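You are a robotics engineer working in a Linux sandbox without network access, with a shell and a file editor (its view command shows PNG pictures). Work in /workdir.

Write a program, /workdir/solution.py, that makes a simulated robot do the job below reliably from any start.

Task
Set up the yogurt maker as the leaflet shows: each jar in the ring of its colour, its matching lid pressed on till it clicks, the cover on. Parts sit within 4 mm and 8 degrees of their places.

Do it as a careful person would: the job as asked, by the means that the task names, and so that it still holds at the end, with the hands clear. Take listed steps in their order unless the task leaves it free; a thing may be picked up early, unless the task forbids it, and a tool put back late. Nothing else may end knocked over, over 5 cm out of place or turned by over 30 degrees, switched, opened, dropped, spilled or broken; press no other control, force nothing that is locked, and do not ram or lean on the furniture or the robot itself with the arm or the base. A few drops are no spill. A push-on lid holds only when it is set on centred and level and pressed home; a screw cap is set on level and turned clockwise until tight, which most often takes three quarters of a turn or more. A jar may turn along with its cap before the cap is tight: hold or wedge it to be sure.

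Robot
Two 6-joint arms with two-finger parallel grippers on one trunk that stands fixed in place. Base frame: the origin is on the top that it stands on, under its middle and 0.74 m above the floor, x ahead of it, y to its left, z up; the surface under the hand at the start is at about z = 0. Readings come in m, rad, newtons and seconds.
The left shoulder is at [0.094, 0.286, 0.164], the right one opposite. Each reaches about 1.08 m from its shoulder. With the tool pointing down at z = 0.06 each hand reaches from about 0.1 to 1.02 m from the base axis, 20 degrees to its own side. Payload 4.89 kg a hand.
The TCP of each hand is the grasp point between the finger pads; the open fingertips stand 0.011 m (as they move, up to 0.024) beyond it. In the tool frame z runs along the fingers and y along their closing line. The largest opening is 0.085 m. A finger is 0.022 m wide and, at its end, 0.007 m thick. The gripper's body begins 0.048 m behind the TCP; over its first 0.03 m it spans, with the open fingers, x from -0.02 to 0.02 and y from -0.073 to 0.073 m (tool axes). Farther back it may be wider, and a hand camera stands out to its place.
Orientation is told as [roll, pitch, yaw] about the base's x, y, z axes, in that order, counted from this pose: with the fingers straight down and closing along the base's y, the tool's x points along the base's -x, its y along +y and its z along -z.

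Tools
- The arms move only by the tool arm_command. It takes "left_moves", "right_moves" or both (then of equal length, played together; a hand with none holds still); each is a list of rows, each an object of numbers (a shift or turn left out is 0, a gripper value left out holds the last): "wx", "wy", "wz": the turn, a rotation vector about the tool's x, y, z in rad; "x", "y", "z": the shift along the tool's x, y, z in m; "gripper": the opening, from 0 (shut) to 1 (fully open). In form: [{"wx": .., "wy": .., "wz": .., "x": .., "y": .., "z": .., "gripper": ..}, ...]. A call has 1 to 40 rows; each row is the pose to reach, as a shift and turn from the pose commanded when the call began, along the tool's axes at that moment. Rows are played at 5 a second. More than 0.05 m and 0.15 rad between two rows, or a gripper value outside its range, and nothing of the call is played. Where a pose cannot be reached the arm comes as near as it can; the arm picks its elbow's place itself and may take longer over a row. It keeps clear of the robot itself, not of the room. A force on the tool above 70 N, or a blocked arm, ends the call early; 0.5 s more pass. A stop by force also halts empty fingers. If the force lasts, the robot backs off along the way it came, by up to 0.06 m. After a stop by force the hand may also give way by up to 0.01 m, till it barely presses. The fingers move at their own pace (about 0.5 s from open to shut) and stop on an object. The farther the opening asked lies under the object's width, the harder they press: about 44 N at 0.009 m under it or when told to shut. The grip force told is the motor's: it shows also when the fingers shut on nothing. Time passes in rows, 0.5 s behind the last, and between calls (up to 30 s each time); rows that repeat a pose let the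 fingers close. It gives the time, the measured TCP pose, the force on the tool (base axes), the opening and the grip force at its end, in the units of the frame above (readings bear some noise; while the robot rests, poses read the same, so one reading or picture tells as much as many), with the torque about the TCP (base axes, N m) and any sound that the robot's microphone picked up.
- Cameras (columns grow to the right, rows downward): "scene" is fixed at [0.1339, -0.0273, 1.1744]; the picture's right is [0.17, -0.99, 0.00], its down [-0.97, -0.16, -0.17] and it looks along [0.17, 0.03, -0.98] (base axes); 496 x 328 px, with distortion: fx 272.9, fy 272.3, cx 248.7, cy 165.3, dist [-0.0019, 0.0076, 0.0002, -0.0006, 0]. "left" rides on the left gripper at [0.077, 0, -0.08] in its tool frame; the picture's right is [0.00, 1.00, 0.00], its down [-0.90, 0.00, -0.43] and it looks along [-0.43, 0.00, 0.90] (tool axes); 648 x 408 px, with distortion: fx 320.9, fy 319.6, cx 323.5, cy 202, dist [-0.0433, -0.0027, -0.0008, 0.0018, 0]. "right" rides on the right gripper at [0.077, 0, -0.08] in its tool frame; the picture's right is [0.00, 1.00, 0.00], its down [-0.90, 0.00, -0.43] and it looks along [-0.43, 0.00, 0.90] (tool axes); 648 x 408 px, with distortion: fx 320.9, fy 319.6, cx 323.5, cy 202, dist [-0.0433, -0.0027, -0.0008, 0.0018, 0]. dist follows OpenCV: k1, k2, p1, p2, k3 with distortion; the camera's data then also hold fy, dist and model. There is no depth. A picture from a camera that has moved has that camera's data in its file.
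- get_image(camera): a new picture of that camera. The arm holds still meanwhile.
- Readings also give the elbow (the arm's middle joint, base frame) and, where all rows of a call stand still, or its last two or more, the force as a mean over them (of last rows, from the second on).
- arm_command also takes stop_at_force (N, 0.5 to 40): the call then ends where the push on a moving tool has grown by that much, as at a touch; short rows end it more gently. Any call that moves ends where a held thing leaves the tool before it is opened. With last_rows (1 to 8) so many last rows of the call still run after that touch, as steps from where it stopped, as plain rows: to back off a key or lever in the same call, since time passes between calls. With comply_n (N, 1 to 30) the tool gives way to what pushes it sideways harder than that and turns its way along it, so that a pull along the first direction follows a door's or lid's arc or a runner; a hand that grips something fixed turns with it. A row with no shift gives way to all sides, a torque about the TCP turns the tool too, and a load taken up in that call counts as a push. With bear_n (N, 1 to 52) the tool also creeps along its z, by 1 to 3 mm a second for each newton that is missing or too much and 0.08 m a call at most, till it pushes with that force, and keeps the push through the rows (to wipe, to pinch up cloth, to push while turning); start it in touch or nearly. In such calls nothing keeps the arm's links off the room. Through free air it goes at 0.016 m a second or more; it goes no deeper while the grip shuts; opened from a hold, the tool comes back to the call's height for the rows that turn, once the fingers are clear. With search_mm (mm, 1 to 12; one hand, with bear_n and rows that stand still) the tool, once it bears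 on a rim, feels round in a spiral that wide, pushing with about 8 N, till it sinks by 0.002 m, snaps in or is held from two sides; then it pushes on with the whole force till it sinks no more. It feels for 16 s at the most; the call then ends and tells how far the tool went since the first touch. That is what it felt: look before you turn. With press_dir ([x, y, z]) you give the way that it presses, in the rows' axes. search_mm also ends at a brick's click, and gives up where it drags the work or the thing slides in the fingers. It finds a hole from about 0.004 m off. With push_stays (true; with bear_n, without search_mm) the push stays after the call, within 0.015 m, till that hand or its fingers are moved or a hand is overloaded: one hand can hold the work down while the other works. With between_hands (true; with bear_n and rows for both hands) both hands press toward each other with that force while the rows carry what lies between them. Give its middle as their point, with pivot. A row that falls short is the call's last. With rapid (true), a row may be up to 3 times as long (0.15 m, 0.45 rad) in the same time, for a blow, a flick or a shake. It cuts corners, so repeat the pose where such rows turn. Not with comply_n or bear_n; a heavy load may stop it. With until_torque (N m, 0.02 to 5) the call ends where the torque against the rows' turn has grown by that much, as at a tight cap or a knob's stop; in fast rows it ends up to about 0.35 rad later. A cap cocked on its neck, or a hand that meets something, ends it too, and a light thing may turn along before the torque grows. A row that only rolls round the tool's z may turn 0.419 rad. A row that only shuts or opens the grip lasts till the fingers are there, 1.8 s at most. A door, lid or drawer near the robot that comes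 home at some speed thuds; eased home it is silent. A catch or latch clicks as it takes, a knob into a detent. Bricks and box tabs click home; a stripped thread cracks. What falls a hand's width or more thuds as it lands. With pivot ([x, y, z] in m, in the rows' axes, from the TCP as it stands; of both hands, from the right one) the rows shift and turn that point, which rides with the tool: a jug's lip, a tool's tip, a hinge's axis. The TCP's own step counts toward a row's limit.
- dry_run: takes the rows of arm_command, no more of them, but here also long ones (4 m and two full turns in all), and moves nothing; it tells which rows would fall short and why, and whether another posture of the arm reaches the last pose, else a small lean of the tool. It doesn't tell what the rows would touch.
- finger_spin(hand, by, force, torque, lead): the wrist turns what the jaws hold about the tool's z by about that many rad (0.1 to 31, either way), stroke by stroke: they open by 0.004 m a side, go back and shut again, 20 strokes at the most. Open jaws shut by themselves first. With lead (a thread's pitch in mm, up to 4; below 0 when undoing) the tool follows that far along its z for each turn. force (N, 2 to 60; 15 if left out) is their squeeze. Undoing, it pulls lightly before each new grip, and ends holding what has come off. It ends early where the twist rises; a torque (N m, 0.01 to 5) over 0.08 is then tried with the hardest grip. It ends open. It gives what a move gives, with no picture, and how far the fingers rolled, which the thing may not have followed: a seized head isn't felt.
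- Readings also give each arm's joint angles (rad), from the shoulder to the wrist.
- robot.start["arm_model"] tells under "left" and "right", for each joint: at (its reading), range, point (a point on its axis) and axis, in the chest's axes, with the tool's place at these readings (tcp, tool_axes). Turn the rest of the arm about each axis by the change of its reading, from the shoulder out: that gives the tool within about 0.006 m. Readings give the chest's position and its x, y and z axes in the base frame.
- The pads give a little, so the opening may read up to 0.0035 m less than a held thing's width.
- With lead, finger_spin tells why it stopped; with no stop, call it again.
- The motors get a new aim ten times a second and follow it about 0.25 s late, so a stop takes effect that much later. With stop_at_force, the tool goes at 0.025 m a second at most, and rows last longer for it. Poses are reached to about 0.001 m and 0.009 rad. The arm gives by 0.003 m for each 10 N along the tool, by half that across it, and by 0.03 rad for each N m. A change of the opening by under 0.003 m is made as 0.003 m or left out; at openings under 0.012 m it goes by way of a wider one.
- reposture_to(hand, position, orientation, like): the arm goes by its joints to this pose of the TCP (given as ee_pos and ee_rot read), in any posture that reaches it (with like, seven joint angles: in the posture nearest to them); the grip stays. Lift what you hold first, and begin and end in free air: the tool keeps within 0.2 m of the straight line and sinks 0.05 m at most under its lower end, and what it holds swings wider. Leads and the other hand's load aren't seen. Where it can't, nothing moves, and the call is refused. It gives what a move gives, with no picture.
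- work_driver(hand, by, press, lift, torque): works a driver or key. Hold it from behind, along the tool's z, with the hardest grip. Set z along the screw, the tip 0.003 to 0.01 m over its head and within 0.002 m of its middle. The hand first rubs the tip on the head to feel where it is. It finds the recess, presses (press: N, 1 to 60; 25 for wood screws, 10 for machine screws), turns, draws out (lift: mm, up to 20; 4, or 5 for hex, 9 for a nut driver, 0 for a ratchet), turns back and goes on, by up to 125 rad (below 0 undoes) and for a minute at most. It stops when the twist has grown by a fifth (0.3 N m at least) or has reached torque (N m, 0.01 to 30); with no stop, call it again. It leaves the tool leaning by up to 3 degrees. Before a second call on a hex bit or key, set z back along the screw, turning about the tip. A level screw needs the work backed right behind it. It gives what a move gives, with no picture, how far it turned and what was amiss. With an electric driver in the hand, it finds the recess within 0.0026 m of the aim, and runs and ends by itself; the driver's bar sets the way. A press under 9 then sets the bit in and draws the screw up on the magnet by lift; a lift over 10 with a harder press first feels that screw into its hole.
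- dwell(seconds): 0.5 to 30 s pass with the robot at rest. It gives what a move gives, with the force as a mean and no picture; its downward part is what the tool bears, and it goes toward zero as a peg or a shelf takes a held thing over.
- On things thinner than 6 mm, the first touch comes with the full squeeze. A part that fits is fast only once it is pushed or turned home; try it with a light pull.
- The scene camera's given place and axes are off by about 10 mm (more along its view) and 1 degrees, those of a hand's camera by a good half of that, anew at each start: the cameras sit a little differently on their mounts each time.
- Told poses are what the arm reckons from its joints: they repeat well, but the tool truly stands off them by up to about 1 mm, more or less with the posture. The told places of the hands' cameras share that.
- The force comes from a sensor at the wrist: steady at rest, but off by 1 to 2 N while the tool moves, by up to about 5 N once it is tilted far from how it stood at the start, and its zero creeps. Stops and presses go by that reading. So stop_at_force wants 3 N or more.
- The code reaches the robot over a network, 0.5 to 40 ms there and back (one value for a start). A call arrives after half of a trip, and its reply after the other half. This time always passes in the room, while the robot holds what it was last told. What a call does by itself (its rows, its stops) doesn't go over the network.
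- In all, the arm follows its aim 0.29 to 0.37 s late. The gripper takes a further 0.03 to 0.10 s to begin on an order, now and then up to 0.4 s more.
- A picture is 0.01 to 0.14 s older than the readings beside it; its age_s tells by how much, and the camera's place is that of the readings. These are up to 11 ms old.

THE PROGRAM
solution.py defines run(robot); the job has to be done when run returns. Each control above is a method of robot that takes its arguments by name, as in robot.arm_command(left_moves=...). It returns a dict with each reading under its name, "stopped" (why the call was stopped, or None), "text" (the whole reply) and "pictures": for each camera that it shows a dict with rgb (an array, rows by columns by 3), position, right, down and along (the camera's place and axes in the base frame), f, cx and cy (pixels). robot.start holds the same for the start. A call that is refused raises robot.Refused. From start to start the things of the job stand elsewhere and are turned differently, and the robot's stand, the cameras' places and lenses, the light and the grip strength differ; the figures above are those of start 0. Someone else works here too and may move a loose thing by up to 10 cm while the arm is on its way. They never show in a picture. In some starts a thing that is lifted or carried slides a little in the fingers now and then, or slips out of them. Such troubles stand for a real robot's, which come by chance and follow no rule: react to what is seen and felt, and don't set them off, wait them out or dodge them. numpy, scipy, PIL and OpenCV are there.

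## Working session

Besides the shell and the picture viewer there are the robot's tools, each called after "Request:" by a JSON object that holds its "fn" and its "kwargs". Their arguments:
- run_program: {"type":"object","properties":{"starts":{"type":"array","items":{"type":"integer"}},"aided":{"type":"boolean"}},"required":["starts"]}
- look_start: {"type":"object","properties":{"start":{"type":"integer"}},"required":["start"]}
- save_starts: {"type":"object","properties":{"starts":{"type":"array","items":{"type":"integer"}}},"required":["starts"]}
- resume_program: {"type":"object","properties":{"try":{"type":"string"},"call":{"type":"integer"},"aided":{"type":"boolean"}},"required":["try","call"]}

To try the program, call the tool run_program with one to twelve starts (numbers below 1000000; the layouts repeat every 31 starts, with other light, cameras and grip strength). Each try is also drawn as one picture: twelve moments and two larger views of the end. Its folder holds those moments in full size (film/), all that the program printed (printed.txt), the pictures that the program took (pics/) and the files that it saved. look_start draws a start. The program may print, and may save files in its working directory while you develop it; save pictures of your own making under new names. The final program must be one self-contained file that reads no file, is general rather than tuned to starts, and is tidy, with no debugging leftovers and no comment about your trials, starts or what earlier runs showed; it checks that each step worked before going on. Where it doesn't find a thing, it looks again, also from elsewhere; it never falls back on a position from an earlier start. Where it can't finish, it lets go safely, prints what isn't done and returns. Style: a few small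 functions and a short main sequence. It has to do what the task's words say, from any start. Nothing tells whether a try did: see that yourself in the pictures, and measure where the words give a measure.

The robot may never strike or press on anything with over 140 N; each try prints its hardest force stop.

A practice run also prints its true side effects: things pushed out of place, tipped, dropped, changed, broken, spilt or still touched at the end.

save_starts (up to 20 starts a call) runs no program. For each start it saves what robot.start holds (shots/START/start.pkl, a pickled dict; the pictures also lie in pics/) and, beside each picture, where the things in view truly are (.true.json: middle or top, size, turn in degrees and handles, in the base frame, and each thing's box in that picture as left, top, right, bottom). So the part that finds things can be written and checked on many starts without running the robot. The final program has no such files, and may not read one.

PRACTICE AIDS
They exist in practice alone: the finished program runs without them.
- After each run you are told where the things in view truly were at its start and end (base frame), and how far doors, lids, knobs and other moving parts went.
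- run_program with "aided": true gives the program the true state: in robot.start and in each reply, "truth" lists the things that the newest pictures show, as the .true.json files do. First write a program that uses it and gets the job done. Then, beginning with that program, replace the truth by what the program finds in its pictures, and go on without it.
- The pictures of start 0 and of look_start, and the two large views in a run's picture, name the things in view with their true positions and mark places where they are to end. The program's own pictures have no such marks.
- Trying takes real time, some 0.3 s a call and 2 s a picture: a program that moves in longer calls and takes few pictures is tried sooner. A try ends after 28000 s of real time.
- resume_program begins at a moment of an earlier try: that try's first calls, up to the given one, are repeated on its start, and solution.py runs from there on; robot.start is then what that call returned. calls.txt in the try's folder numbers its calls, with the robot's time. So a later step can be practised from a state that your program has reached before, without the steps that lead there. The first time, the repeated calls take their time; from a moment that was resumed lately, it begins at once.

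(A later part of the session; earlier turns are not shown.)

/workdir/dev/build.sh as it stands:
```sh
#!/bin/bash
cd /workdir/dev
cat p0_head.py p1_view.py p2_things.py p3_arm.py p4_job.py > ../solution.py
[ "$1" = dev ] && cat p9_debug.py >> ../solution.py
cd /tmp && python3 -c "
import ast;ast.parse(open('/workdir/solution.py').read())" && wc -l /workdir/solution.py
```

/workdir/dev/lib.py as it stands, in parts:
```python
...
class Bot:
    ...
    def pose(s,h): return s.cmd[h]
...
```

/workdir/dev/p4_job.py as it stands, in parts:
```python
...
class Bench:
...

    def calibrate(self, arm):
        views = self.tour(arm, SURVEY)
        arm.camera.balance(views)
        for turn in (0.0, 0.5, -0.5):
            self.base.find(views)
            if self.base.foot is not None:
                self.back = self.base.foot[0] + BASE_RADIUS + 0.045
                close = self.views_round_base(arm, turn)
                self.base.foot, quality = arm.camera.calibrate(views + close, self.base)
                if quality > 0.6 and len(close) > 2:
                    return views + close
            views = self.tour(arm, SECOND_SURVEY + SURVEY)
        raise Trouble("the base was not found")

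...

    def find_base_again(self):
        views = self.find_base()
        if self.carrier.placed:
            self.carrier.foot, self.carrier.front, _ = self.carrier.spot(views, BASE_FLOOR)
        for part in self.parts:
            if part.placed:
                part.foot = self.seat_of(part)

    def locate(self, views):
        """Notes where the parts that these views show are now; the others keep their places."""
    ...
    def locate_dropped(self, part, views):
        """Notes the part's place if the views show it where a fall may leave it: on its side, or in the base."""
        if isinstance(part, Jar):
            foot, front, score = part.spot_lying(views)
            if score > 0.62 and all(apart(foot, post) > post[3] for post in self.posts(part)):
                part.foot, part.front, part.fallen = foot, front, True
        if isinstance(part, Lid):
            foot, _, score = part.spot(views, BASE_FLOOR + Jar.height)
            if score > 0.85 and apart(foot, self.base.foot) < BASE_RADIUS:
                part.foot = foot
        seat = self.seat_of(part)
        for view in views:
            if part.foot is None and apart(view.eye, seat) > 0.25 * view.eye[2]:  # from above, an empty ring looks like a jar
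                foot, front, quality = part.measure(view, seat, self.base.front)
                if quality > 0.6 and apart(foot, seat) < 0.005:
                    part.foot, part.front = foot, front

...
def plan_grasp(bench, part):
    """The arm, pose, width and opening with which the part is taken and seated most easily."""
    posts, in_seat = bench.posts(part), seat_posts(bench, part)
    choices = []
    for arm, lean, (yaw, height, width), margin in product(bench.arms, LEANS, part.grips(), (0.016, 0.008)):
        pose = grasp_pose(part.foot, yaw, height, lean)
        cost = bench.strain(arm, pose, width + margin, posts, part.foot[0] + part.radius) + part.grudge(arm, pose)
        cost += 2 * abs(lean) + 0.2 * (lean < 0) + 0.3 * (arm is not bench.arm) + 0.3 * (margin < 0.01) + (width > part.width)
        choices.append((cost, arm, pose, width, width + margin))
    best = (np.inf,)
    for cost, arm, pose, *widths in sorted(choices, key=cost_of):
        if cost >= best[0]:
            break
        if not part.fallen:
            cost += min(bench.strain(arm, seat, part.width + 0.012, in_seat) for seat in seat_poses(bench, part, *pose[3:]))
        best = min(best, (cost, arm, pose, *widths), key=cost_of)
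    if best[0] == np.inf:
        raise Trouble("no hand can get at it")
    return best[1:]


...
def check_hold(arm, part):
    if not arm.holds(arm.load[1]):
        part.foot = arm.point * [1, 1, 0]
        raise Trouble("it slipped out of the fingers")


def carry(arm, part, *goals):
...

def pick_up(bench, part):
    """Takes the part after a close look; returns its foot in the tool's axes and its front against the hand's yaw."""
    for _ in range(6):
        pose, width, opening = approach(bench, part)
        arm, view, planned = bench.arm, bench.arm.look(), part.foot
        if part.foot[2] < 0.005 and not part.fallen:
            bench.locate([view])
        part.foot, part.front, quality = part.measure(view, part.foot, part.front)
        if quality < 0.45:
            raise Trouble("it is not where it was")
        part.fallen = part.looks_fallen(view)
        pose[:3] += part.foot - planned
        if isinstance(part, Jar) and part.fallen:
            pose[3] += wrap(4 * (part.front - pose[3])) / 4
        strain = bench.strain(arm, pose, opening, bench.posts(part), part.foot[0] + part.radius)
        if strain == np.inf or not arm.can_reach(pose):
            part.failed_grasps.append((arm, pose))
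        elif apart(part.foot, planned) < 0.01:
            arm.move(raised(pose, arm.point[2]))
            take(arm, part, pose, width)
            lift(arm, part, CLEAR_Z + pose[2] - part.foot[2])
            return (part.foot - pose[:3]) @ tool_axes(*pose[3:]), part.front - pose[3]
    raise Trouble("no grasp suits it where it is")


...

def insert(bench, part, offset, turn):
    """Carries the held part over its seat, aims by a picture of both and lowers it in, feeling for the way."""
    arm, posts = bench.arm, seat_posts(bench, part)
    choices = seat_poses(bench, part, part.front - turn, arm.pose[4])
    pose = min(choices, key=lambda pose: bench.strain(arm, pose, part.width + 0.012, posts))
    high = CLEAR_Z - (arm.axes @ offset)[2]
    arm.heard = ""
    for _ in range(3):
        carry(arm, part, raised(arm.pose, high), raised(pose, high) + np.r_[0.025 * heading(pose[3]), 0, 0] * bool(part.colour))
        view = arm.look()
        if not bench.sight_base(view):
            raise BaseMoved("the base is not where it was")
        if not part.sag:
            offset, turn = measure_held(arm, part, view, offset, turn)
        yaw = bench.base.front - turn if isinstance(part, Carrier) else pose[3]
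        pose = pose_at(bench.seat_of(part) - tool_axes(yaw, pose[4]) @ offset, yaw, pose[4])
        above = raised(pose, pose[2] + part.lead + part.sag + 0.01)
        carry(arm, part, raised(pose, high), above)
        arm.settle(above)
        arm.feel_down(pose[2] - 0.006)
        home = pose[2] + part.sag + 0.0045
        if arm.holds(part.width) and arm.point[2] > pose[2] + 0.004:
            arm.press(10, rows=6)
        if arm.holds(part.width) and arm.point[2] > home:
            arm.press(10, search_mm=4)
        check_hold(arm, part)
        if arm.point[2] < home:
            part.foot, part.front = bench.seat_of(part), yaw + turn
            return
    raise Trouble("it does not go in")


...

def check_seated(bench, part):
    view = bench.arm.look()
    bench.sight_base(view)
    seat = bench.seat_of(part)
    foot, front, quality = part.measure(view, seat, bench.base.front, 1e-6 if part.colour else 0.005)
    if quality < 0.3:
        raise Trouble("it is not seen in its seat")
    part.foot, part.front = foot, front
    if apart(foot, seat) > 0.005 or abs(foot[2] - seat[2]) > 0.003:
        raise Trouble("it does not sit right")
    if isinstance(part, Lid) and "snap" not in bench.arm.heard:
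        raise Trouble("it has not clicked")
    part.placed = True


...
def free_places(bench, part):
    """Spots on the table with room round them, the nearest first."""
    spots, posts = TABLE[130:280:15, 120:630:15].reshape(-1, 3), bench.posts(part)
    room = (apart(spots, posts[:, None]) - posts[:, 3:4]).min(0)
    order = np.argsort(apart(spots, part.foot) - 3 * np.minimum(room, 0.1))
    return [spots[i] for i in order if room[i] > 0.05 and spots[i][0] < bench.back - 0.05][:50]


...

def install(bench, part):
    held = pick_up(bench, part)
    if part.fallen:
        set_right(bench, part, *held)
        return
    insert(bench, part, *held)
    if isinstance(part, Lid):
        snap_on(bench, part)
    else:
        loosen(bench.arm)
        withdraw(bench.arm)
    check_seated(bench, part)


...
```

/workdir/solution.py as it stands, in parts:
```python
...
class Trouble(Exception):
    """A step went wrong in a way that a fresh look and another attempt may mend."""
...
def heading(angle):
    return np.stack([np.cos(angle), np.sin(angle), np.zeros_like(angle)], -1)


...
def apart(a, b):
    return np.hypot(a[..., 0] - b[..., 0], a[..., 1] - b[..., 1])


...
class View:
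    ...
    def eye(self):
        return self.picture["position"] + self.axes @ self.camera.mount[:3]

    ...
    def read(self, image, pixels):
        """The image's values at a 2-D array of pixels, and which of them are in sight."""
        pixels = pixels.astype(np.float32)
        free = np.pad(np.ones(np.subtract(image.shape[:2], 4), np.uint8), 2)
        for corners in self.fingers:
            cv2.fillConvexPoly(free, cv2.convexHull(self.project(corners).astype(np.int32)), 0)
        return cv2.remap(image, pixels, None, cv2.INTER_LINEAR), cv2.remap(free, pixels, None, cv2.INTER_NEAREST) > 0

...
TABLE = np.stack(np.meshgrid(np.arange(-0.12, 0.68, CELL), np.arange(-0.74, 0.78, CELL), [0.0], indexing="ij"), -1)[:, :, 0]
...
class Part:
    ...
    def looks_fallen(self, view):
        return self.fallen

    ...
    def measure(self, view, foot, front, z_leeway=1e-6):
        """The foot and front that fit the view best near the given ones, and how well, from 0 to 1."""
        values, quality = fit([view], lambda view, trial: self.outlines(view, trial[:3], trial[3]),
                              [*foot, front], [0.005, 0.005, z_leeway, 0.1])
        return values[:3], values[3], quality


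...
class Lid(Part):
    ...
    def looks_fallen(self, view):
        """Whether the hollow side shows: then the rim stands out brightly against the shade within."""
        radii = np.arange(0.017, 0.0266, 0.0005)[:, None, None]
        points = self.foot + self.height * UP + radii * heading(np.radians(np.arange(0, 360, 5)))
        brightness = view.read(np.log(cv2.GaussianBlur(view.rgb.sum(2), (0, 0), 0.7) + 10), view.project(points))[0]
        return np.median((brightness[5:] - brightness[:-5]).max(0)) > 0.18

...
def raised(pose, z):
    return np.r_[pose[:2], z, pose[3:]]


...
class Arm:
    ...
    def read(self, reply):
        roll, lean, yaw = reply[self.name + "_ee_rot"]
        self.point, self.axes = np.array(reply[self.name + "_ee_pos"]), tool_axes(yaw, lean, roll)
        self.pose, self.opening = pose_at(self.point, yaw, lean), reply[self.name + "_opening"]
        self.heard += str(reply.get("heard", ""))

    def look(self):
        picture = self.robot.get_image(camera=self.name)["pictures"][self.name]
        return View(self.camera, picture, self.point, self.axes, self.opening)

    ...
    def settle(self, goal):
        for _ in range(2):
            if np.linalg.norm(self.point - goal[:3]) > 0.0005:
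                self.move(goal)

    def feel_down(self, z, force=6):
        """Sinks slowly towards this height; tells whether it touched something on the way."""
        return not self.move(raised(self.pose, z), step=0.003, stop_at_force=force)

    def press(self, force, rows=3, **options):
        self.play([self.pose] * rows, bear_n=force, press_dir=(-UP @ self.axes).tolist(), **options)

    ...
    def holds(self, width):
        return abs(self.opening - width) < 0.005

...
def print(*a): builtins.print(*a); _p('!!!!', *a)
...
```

```bash
cd /workdir/runs; grep -n -B22 -A22 "fingers missed" 023_start42/log.txt | cut -c1-220; echo; grep -n -B12 -A22 "no room" 023_start62/log.txt | cut -c1-260
```

```text
617-  PIC 69 pick_up<install<install_all<install_all<run
618-   measure (purple lid [ 0.1767 -0.3517  0.    ] 0.0) -> ([ 0.1757 -0.3511  0.    ] 0.0 0.9167)
619-   rimrise purple lid 0.654
620-   can_reach (left [ 0.1782 -0.3501  0.0236 -2.7489 -0.15  ]) -> True
621-678.4 l pick_up<install<install_all [ 0.1796 -0.3501  0.0642 -2.749  -0.159 ] F [0.6, -0.4, 0.3] op 0.07 
622-681.0 l take<pick_up<install [ 0.1776 -0.3494  0.023  -2.751  -0.147 ] F [0.9, -0.7, -0.2] op 0.07 
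623-682.1 l settle<take<pick_up [ 0.1781 -0.35    0.0241 -2.751  -0.147 ] F [1.2, -0.3, -0.3] op 0.07 
624-683.8 l grip<take<pick_up<install [ 0.1781 -0.3502  0.0244 -2.745  -0.149 ] F [0.7, -0.4, 0.0] op 0.0524 
625-685.7 l lift<lift<pick_up [ 0.178  -0.3498  0.1482 -2.746  -0.148 ] F [0.9, -0.7, -0.3] op 0.0524 
626-690.9 l carry<set_down<set_right [ 0.2006  0.0117  0.0484 -1.962  -0.15  ] F [0.4, -0.1, 0.0] op 0.0524 
627-693.6 l feel_down<set_down<set_right [ 0.2008  0.0116  0.0241 -1.962  -0.15  ] F [1.0, -0.4, 0.7] op 0.0524 {'stopped in row 11 (left hand)': 'the force on the tool changed by as much as was asked; the commanded p', 
628-694.9 l grip<loosen<set_down<set_right [ 0.2008  0.0116  0.0241 -1.962  -0.15  ] F [0.9, -0.3, 0.0] op 0.0648 
629-697.9 l set_right<install<install_all [ 0.197   0.0024  0.026  -1.96    0.96  ] F [0.6, 1.8, 0.5] op 0.0648 
630-699.0 l take<set_right<install [ 0.1969  0.0026  0.022  -1.97    0.96  ] F [0.2, 1.7, 0.4] op 0.0648 
631-700.3 l grip<take<set_right<install [ 0.1968  0.0026  0.0221 -1.97    0.96  ] F [-0.2, 1.3, 0.4] op 0.0536 
632-704.5 l carry<set_down<set_right [ 0.2056  0.0238  0.0602 -1.964  -0.574 ] F [1.1, -0.7, -0.4] op 0.0536 
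633-707.1 l feel_down<set_down<set_right [ 0.2052  0.0241  0.0369 -1.964  -0.574 ] F [1.1, -0.6, 0.5] op 0.0536 {'stopped in row 10 (left hand)': 'the force on the tool changed by as much as was asked; the commanded p', 
634-708.1 l grip<loosen<set_down<set_right [ 0.2052  0.0241  0.0369 -1.964  -0.574 ] F [1.4, -0.6, -0.3] op 0.066 
635-711.8 l set_right<install<install_all [ 0.1947 -0.0062  0.033  -1.969   0.963 ] F [0.1, 1.9, 0.5] op 0.066 
636-712.9 l take<set_right<install [ 0.1924 -0.0053  0.0289 -1.956   0.96  ] F [0.3, 1.6, 0.3] op 0.066 
637-713.9 l settle<take<set_right [ 0.1936 -0.0054  0.029  -1.965   0.958 ] F [-0.3, 1.4, 0.7] op 0.066 
638-715.7 l grip<take<set_right<install [ 0.1936 -0.0056  0.0293 -1.965   0.962 ] F [0.6, 2.1, 0.7] op 0.0 
639:!!!! purple lid: the fingers missed it
640-716.7 l grip<loosen<free_hand<install_all [ 0.1934 -0.0056  0.0293 -1.974   0.962 ] F [0.2, 2.2, 0.4] op 0.012 
641-718.6 l withdraw<free_hand<install_all [ 0.1927 -0.0053  0.1746 -1.972   0.958 ] F [0.0, 1.4, -0.1] op 0.012 
642-720.3 l grip<withdraw<free_hand<install_all [ 0.1938 -0.0052  0.1745 -1.971   0.96  ] F [0.3, 1.5, 0.8] op 0.0853 
643-722.2 l travel<views_from<view_over<search [ 0.2262 -0.0129  0.2553 -0.785   0.44  ] F [1.2, 0.0, -0.1] op 0.0853 
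644-  PIC 70 views_from<view_over<search<install_all<install_all
645-   located red lid=[  56 -136] purple lid=[184 -34] yellow lid=[ 218 -218] green lid=[ 326 -306] orange lid=[ 188 -118] cover=[ 552 -404] label 69.0
646-   plan_grasp (purple lid) -> (left [ 0.184  -0.034   0.022  -1.1781  0.    ] 0.054 0.07)
647-   can_reach (left [ 0.184  -0.034   0.16   -1.1781  0.    ] [ 0.184  -0.034   0.022  -1.1781  0.    ]) -> True
648-724.3 l travel<approach<pick_up<install [ 0.1838 -0.0339  0.1597 -1.178   0.    ] F [0.4, -0.4, 0.0] op 0.0704 
649-725.8 l travel<approach<pick_up [ 0.1839 -0.0335  0.0637 -1.178   0.    ] F [0.8, -0.4, 0.4] op 0.0704 
650-  PIC 71 pick_up<install<install_all<install_all<run
651-   located red lid=[  54 -136] purple lid=[184 -36] yellow lid=[ 218 -218] green lid=[ 326 -306] orange lid=[ 184 -122] cover=[ 552 -404] label 69.0
652-   measure (purple lid [ 0.184 -0.036  0.   ] 0.0) -> ([ 0.1841 -0.0344  0.    ] 0.0 0.8472)
653-   rimrise purple lid 0.95
654-   can_reach (left [ 0.1841 -0.0344  0.022  -1.1781  0.    ]) -> True
655-727.1 l pick_up<install<install_all [ 0.1844 -0.035   0.0641 -1.178   0.    ] F [0.7, -0.6, 0.1] op 0.0704 
656-729.8 l take<pick_up<install [ 0.1839 -0.0341  0.0218 -1.179  -0.002 ] F [0.2, -0.3, 0.0] op 0.0704 
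657-731.5 l grip<take<pick_up<install [ 0.1838 -0.0342  0.0223 -1.178   0.    ] F [0.7, -0.1, -0.2] op 0.0532 
658-733.4 l lift<lift<pick_up [ 0.1841 -0.0336  0.1467 -1.178   0.004 ] F [0.8, 0.0, -0.6] op 0.0532 
659-737.6 l carry<set_down<set_right [ 0.1997  0.0394  0.0468 -1.962  -0.003 ] F [0.6, -0.3, -0.1] op 0.0532 
660-740.3 l feel_down<set_down<set_right [ 0.2004  0.0386  0.0223 -1.962  -0.003 ] F [0.5, -0.4, 1.0] op 0.0532 {'stopped in row 11 (left hand)': 'the force on the tool changed by as much as was asked; the commanded p', 
661-741.4 l grip<loosen<set_down<set_right [ 0.1998  0.0395  0.0223 -1.962  -0.003 ] F [0.7, -0.3, 0.5] op 0.0652 

223-   spot_lying (yellow jar) -> ([0.296 0.45  0.   ] 1.9199 0.8238)
224-   plan_grasp (yellow jar) -> (right [ 0.2978  0.445   0.0323 -1.2217  0.3   ] 0.052 0.068)
225-   can_reach (right [ 0.2978  0.445   0.16   -1.2217  0.3   ] [ 0.2978  0.445   0.0323 -1.2217  0.3   ]) -> True
226-272.8 r travel<approach<pick_up<install [ 0.2984  0.4452  0.1606 -1.217   0.302 ] F [-0.8, -0.2, -2.1] op 0.0684 
227-274.1 r travel<approach<pick_up [ 0.298   0.4453  0.1163 -1.225   0.302 ] F [-1.0, 0.1, -2.0] op 0.0684 
228-  PIC 29 pick_up<install<install_all<install_all<run
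229-   measure (yellow jar [0.296 0.45  0.   ] 1.9199) -> ([0.3045 0.4506 0.    ] 1.7142 0.75)
230-   can_reach (right [ 0.3063  0.4456  0.0323 -1.4274  0.3   ]) -> True
231-275.5 r pick_up<install<install_all [ 0.3065  0.4455  0.1159 -1.424   0.297 ] F [-1.3, 0.6, -2.5] op 0.0684 
232-279.9 r take<pick_up<install [ 0.3065  0.4453  0.0323 -1.429   0.295 ] F [-0.8, 0.5, -1.8] op 0.0684 
233-281.6 r grip<take<pick_up<install [ 0.3064  0.4453  0.0326 -1.429   0.295 ] F [-0.6, 0.4, -1.8] op 0.0512 
234-283.6 r lift<lift<pick_up [ 0.3064  0.4451  0.1567 -1.429   0.295 ] F [-1.2, 0.6, -4.3] op 0.0512 
235:!!!! yellow jar: there is no room to set it right
236-286.1 r carry<set_down<free_hand [ 0.3062  0.446   0.0573 -1.431   0.302 ] F [-0.8, 0.2, -3.8] op 0.0512 
237-288.9 r feel_down<set_down<free_hand [ 0.3064  0.4453  0.0329 -1.431   0.302 ] F [-0.7, 0.4, -3.5] op 0.0512 {'stopped in row 11 (right hand)': 'the force on the tool changed by as much as was asked; the commanded p', 'stopped': 'stopped in row 11 (right h
238-290.0 r grip<loosen<set_down<free_hand [ 0.3064  0.4453  0.0329 -1.431   0.302 ] F [-0.9, 0.6, -1.9] op 0.0632 
239-291.1 r grip<loosen<free_hand<install_all [ 0.3064  0.4453  0.0328 -1.431   0.302 ] F [-0.7, 0.4, -1.8] op 0.0751 
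240-293.0 r withdraw<free_hand<install_all [ 0.3055  0.4454  0.1749 -1.431   0.302 ] F [-0.7, 0.4, -2.7] op 0.0751 
241-294.1 r grip<withdraw<free_hand<install_all [ 0.3054  0.4453  0.1748 -1.429   0.307 ] F [-1.0, 0.4, -2.8] op 0.0853 
242-295.5 r travel<views_from<view_over<search [ 0.318   0.4184  0.2554 -1.178   0.438 ] F [-1.8, 0.4, -3.3] op 0.0853 
243-  PIC 30 views_from<view_over<search<install_all<install_all
244-   located red jar=[330 216] yellow jar=None green jar=[ 94 176] orange jar=[148  44] red lid=[ 274 -150] purple lid=[ 170 -276] yellow lid=[ 228 -370] green lid=[ 284 -262] orange lid=[146 -58] cover=[ 486 -280] label 178.5
245-   spot_lying (yellow jar) -> ([0.306 0.45  0.   ] 1.7453 0.9222)
246-   plan_grasp (yellow jar) -> (right [ 0.3069  0.4448  0.0323  1.7453 -0.3   ] 0.052 0.068)
247-   can_reach (right [ 0.3069  0.4448  0.16    1.7453 -0.3   ] [ 0.3069  0.4448  0.0323  1.7453 -0.3   ]) -> True
248-299.5 r travel<approach<pick_up<install [ 0.3409  0.4023  0.1777  1.216  -0.159 ] F [-0.5, 0.7, -1.2] op 0.0681 
249-301.0 r travel<approach<pick_up<install [ 0.3063  0.445   0.1596  1.743  -0.299 ] F [-0.8, 0.3, -2.3] op 0.0681 
250-302.4 r travel<approach<pick_up [ 0.3071  0.4444  0.1158  1.75   -0.307 ] F [-0.9, 0.1, -1.9] op 0.0681 
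251-  PIC 31 pick_up<install<install_all<install_all<run
252-   measure (yellow jar [0.306 0.45  0.   ] 1.7453) -> ([0.3068 0.4519 0.    ] 1.6781 0.7)
253-   can_reach (right [ 0.3077  0.4467  0.0323  1.6781 -0.3   ]) -> True
254-303.6 r pick_up<install<install_all [ 0.3078  0.4468  0.1157  1.679  -0.298 ] F [-0.7, 0.4, -1.9] op 0.0681 
255-307.9 r take<pick_up<install [ 0.3076  0.447   0.0325  1.679  -0.298 ] F [-0.7, 0.5, -2.2] op 0.0681 
256-309.7 r grip<take<pick_up<install [ 0.3075  0.4469  0.0329  1.679  -0.298 ] F [-0.8, -0.1, -2.1] op 0.0512 
257-311.6 r lift<lift<pick_up [ 0.308   0.4463  0.1571  1.677  -0.295 ] F [-1.0, 0.6, -4.3] op 0.0512 
```

```bash
cd /workdir/dev; python3 - <<'E'
s=open('p4_job.py').read()
def rep(a,b):
    global s
    assert s.count(a)==1,a
    s=s.replace(a,b)
rep('''    """Spots on the table with room round them, the nearest first."""
    spots, posts = TABLE[130:280:15, 120:630:15].reshape(-1, 3), bench.posts(part)
    room = (apart(spots, posts[:, None]) - posts[:, 3:4]).min(0)
    order = np.argsort(apart(spots, part.foot) - 3 * np.minimum(room, 0.1))
''','''    """Spots on the table with room round them, those near the part and handy for the arm first."""
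    spots, posts = TABLE[130:280:15, 120:630:15].reshape(-1, 3), bench.posts(part)
    room = (apart(spots, posts[:, None]) - posts[:, 3:4]).min(0)
    stretch = np.maximum(apart(spots, bench.arm.foot), 0.65)
    order = np.argsort(apart(spots, part.foot) + 3 * stretch - 3 * np.minimum(room, 0.1))
''')
open('p4_job.py','w').write(s)
E
./build.sh; cp ../solution.py cand_024.py; awk 'length>125' ../solution.py | wc -l; awk '{if(length>m)m=length}END{print m}' ../solution.py; python3 -m pyflakes ../solution.py 2>&1 | head; grep -n "print\|open(" ../solution.py
```

```text
1140 /workdir/solution.py
4
128
python3.13: No module named pyflakes
1118:            print(f"{part.name}: {trouble}")
1135:        print("The yogurt maker is set up.")
1138:        print(f"Stopped: {trouble}. Not in place: {', '.join(left) or 'nothing'}.")
```

View /workdir/runs/023_start61/film.png

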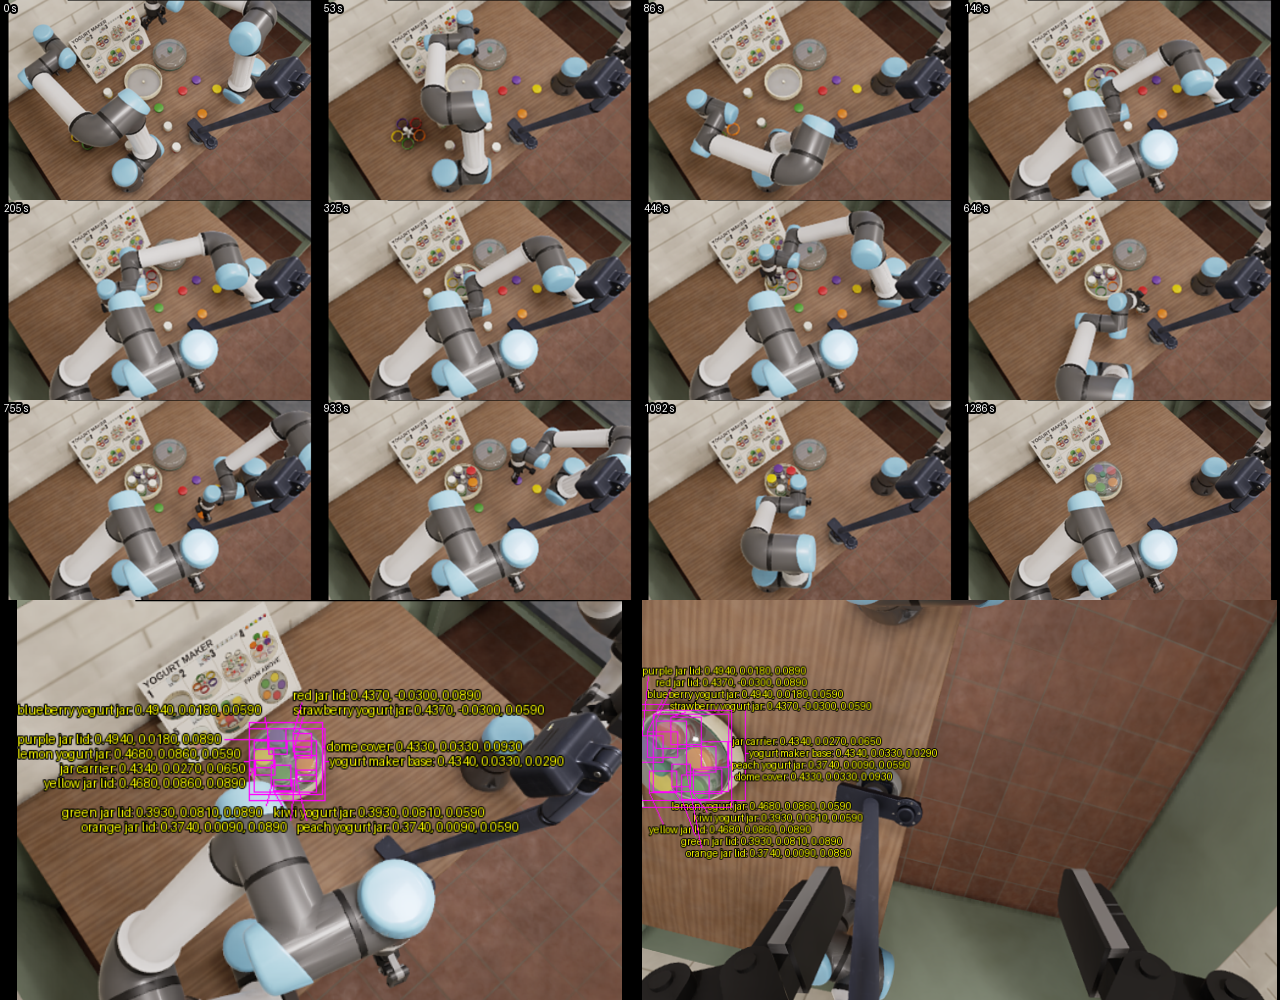

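```bash
cd /workdir/dev; python3 - <<'E'
s=open('p4_job.py').read()
def rep(a,b):
    global s
    assert s.count(a)==1,a
    s=s.replace(a,b)
rep('''def pick_up(bench, part):
''','''def look_closely(bench, part):
    """Measures the part from the hand that hovers over it."""
    view = bench.arm.look()
    if part.foot[2] < 0.005 and not part.fallen:
        bench.locate([view])
    part.foot, part.front, quality = part.measure(view, part.foot, part.front)
    if quality < 0.45:
        raise Trouble("it is not where it was")
    part.fallen = part.looks_fallen(view)


def pick_up(bench, part):
''')
rep('''        arm, view, planned = bench.arm, bench.arm.look(), part.foot
        if part.foot[2] < 0.005 and not part.fallen:
            bench.locate([view])
        part.foot, part.front, quality = part.measure(view, part.foot, part.front)
        if quality < 0.45:
            raise Trouble("it is not where it was")
        part.fallen = part.looks_fallen(view)
        pose[:3]''','''        arm, planned = bench.arm, part.foot
        look_closely(bench, part)
        pose[:3]''')
rep('''def insert(bench, part, offset, turn):
    """Carries the held part over its seat, aims by a picture of both and lowers it in, feeling for the way."""
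''','''def lower_in(arm, part, pose):
    """Lowers the held part to this pose, feeling for the way where it catches; tells whether it went home."""
    above, home = raised(pose, pose[2] + part.lead + part.sag + 0.01), pose[2] + part.sag + 0.0045
    carry(arm, part, raised(pose, arm.point[2]), above)
    arm.settle(above)
    arm.feel_down(pose[2] - 0.006)
    if arm.holds(part.width) and arm.point[2] > pose[2] + 0.004:
        arm.press(10, rows=6)
    if arm.holds(part.width) and arm.point[2] > home:
        arm.press(10, search_mm=4)
    check_hold(arm, part)
    return arm.point[2] < home


def insert(bench, part, offset, turn):
    """Carries the held part over its seat, aims by a picture of both and lowers it in."""
''')
rep('''        carry(arm, part, raised(arm.pose, high), raised(pose, high) + np.r_[0.025 * heading(pose[3]), 0, 0] * bool(part.colour))
''','''        aside = np.r_[0.025 * heading(pose[3]), 0, 0] * bool(part.colour)  # lets the camera see past a jar or lid
        carry(arm, part, raised(arm.pose, high), raised(pose, high) + aside)
''')
rep('''        above = raised(pose, pose[2] + part.lead + part.sag + 0.01)
        carry(arm, part, raised(pose, high), above)
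        arm.settle(above)
        arm.feel_down(pose[2] - 0.006)
        home = pose[2] + part.sag + 0.0045
        if arm.holds(part.width) and arm.point[2] > pose[2] + 0.004:
            arm.press(10, rows=6)
        if arm.holds(part.width) and arm.point[2] > home:
            arm.press(10, search_mm=4)
        check_hold(arm, part)
        if arm.point[2] < home:
''','''        if lower_in(arm, part, pose):
''')
rep('''        for view in views:
            if part.foot is None and apart(view.eye, seat) > 0.25 * view.eye[2]:  # from above, an empty ring looks like a jar
''','''        for view in views:
            slanting = apart(view.eye, seat) > 0.25 * view.eye[2]  # from straight above, an empty ring looks like a jar
            if part.foot is None and slanting:
''')
rep('''        cost += 2 * abs(lean) + 0.2 * (lean < 0) + 0.3 * (arm is not bench.arm) + 0.3 * (margin < 0.01) + (width > part.width)
''','''        cost += 2 * abs(lean) + 0.2 * (lean < 0) + 0.3 * (arm is not bench.arm)
        cost += 0.3 * (margin < 0.01) + (width > part.width)
''')
rep('''    def calibrate(self, arm):
''','''    def calibrate(self, arm):
        """Finds the base with this arm and calibrates its camera on it; returns the views."""
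''')
rep('''    def find_base_again(self):
''','''    def find_base_again(self):
        """Finds a base that has been moved, with all that is in it."""
''')
rep('''def check_seated(bench, part):
''','''def check_seated(bench, part):
    """Marks the part as placed if a picture shows it in its seat and, for a lid, the click was heard."""
''')
rep('''def install(bench, part):
''','''def install(bench, part):
    """One attempt to put the part in its place; a fallen part is only set right."""
''')
open('p4_job.py','w').write(s)
E
./build.sh; cp ../solution.py cand_024.py; awk 'length>123{print FILENAME": "FNR": "length}' ../solution.py; sed -n '/^def look_closely/,/^def snap_on/p' ../solution.py
python3 - <<'E'
import ast,re
src=open('/workdir/solution.py').read(); t=ast.parse(src)
for n in ast.walk(t):
    if isinstance(n,(ast.FunctionDef,ast.ClassDef)) and not n.name.startswith('__') and len(re.findall(r'\b'+n.name+r'\b',src))<2: print('unused',n.name)
for n in t.body:
    if isinstance(n,ast.Assign):
        for x in ast.walk(n.targets[0]):
            if isinstance(x,ast.Name) and len(re.findall(r'\b'+x.id+r'\b',src))<2: print('unused',x.id)
print(sorted([(n.end_lineno-n.lineno+1,n.name) for n in ast.walk(t) if isinstance(n,ast.FunctionDef)])[-8:])
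E
```

```text
1157 /workdir/solution.py
../solution.py: 148: 125
../solution.py: 156: 124
../solution.py: 575: 126
../solution.py: 585: 125
../solution.py: 695: 124
../solution.py: 859: 124
def look_closely(bench, part):
    """Measures the part from the hand that hovers over it."""
    view = bench.arm.look()
    if part.foot[2] < 0.005 and not part.fallen:
        bench.locate([view])
    part.foot, part.front, quality = part.measure(view, part.foot, part.front)
    if quality < 0.45:
        raise Trouble("it is not where it was")
    part.fallen = part.looks_fallen(view)


def pick_up(bench, part):
    """Takes the part after a close look; returns its foot in the tool's axes and its front against the hand's yaw."""
    for _ in range(6):
        pose, width, opening = approach(bench, part)
        arm, planned = bench.arm, part.foot
        look_closely(bench, part)
        pose[:3] += part.foot - planned
        if isinstance(part, Jar) and part.fallen:
            pose[3] += wrap(4 * (part.front - pose[3])) / 4
        strain = bench.strain(arm, pose, opening, bench.posts(part), part.foot[0] + part.radius)
        if strain == np.inf or not arm.can_reach(pose):
            part.failed_grasps.append((arm, pose))
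        elif apart(part.foot, planned) < 0.01:
            arm.move(raised(pose, arm.point[2]))
            take(arm, part, pose, width)
            lift(arm, part, CLEAR_Z + pose[2] - part.foot[2])
            return (part.foot - pose[:3]) @ tool_axes(*pose[3:]), part.front - pose[3]
    raise Trouble("no grasp suits it where it is")


def measure_held(arm, part, view, offset, turn):
    """The held part's offset and turn as the view shows them, for it may have slid in the fingers."""
    guesses = [arm.point + arm.axes @ (offset + [x, 0, z]) for x, z in ((0, 0), (0, 0.006), (0.006, 0), (-0.006, 0))]
    foot, front, quality = max((part.measure(view, guess, arm.pose[3] + turn, 0.005) for guess in guesses),
                               key=lambda found: found[2])
    seen = (foot - arm.point) @ arm.axes
    if quality < 0.45 or abs(seen[1]) > 0.004 or not -0.004 < seen[2] - offset[2] < 0.025:
        return offset, turn
    return seen, front - arm.pose[3]


def lower_in(arm, part, pose):
    """Lowers the held part to this pose, feeling for the way where it catches; tells whether it went home."""
    above, home = raised(pose, pose[2] + part.lead + part.sag + 0.01), pose[2] + part.sag + 0.0045
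    carry(arm, part, raised(pose, arm.point[2]), above)
    arm.settle(above)
    arm.feel_down(pose[2] - 0.006)
    if arm.holds(part.width) and arm.point[2] > pose[2] + 0.004:
        arm.press(10, rows=6)
    if arm.holds(part.width) and arm.point[2] > home:
        arm.press(10, search_mm=4)
    check_hold(arm, part)
    return arm.point[2] < home


def insert(bench, part, offset, turn):
    """Carries the held part over its seat, aims by a picture of both and lowers it in."""
    arm, posts = bench.arm, seat_posts(bench, part)
    choices = seat_poses(bench, part, part.front - turn, arm.pose[4])
    pose = min(choices, key=lambda pose: bench.strain(arm, pose, part.width + 0.012, posts))
    high = CLEAR_Z - (arm.axes @ offset)[2]
    arm.heard = ""
    for _ in range(3):
        aside = np.r_[0.025 * heading(pose[3]), 0, 0] * bool(part.colour)  # lets the camera see past a jar or lid
        carry(arm, part, raised(arm.pose, high), raised(pose, high) + aside)
        view = arm.look()
        if not bench.sight_base(view):
            raise BaseMoved("the base is not where it was")
        if not part.sag:
            offset, turn = measure_held(arm, part, view, offset, turn)
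        yaw = bench.base.front - turn if isinstance(part, Carrier) else pose[3]
        pose = pose_at(bench.seat_of(part) - tool_axes(yaw, pose[4]) @ offset, yaw, pose[4])
        if lower_in(arm, part, pose):
            part.foot, part.front = bench.seat_of(part), yaw + turn
            return
    raise Trouble("it does not go in")


def snap_on(bench, lid):
unused run
[(17, 'spot_lying'), (18, 'pick_up'), (20, 'install_all'), (20, 'plan_grasp'), (21, 'edges'), (21, 'insert'), (21, 'set_right'), (23, 'fit')]
```

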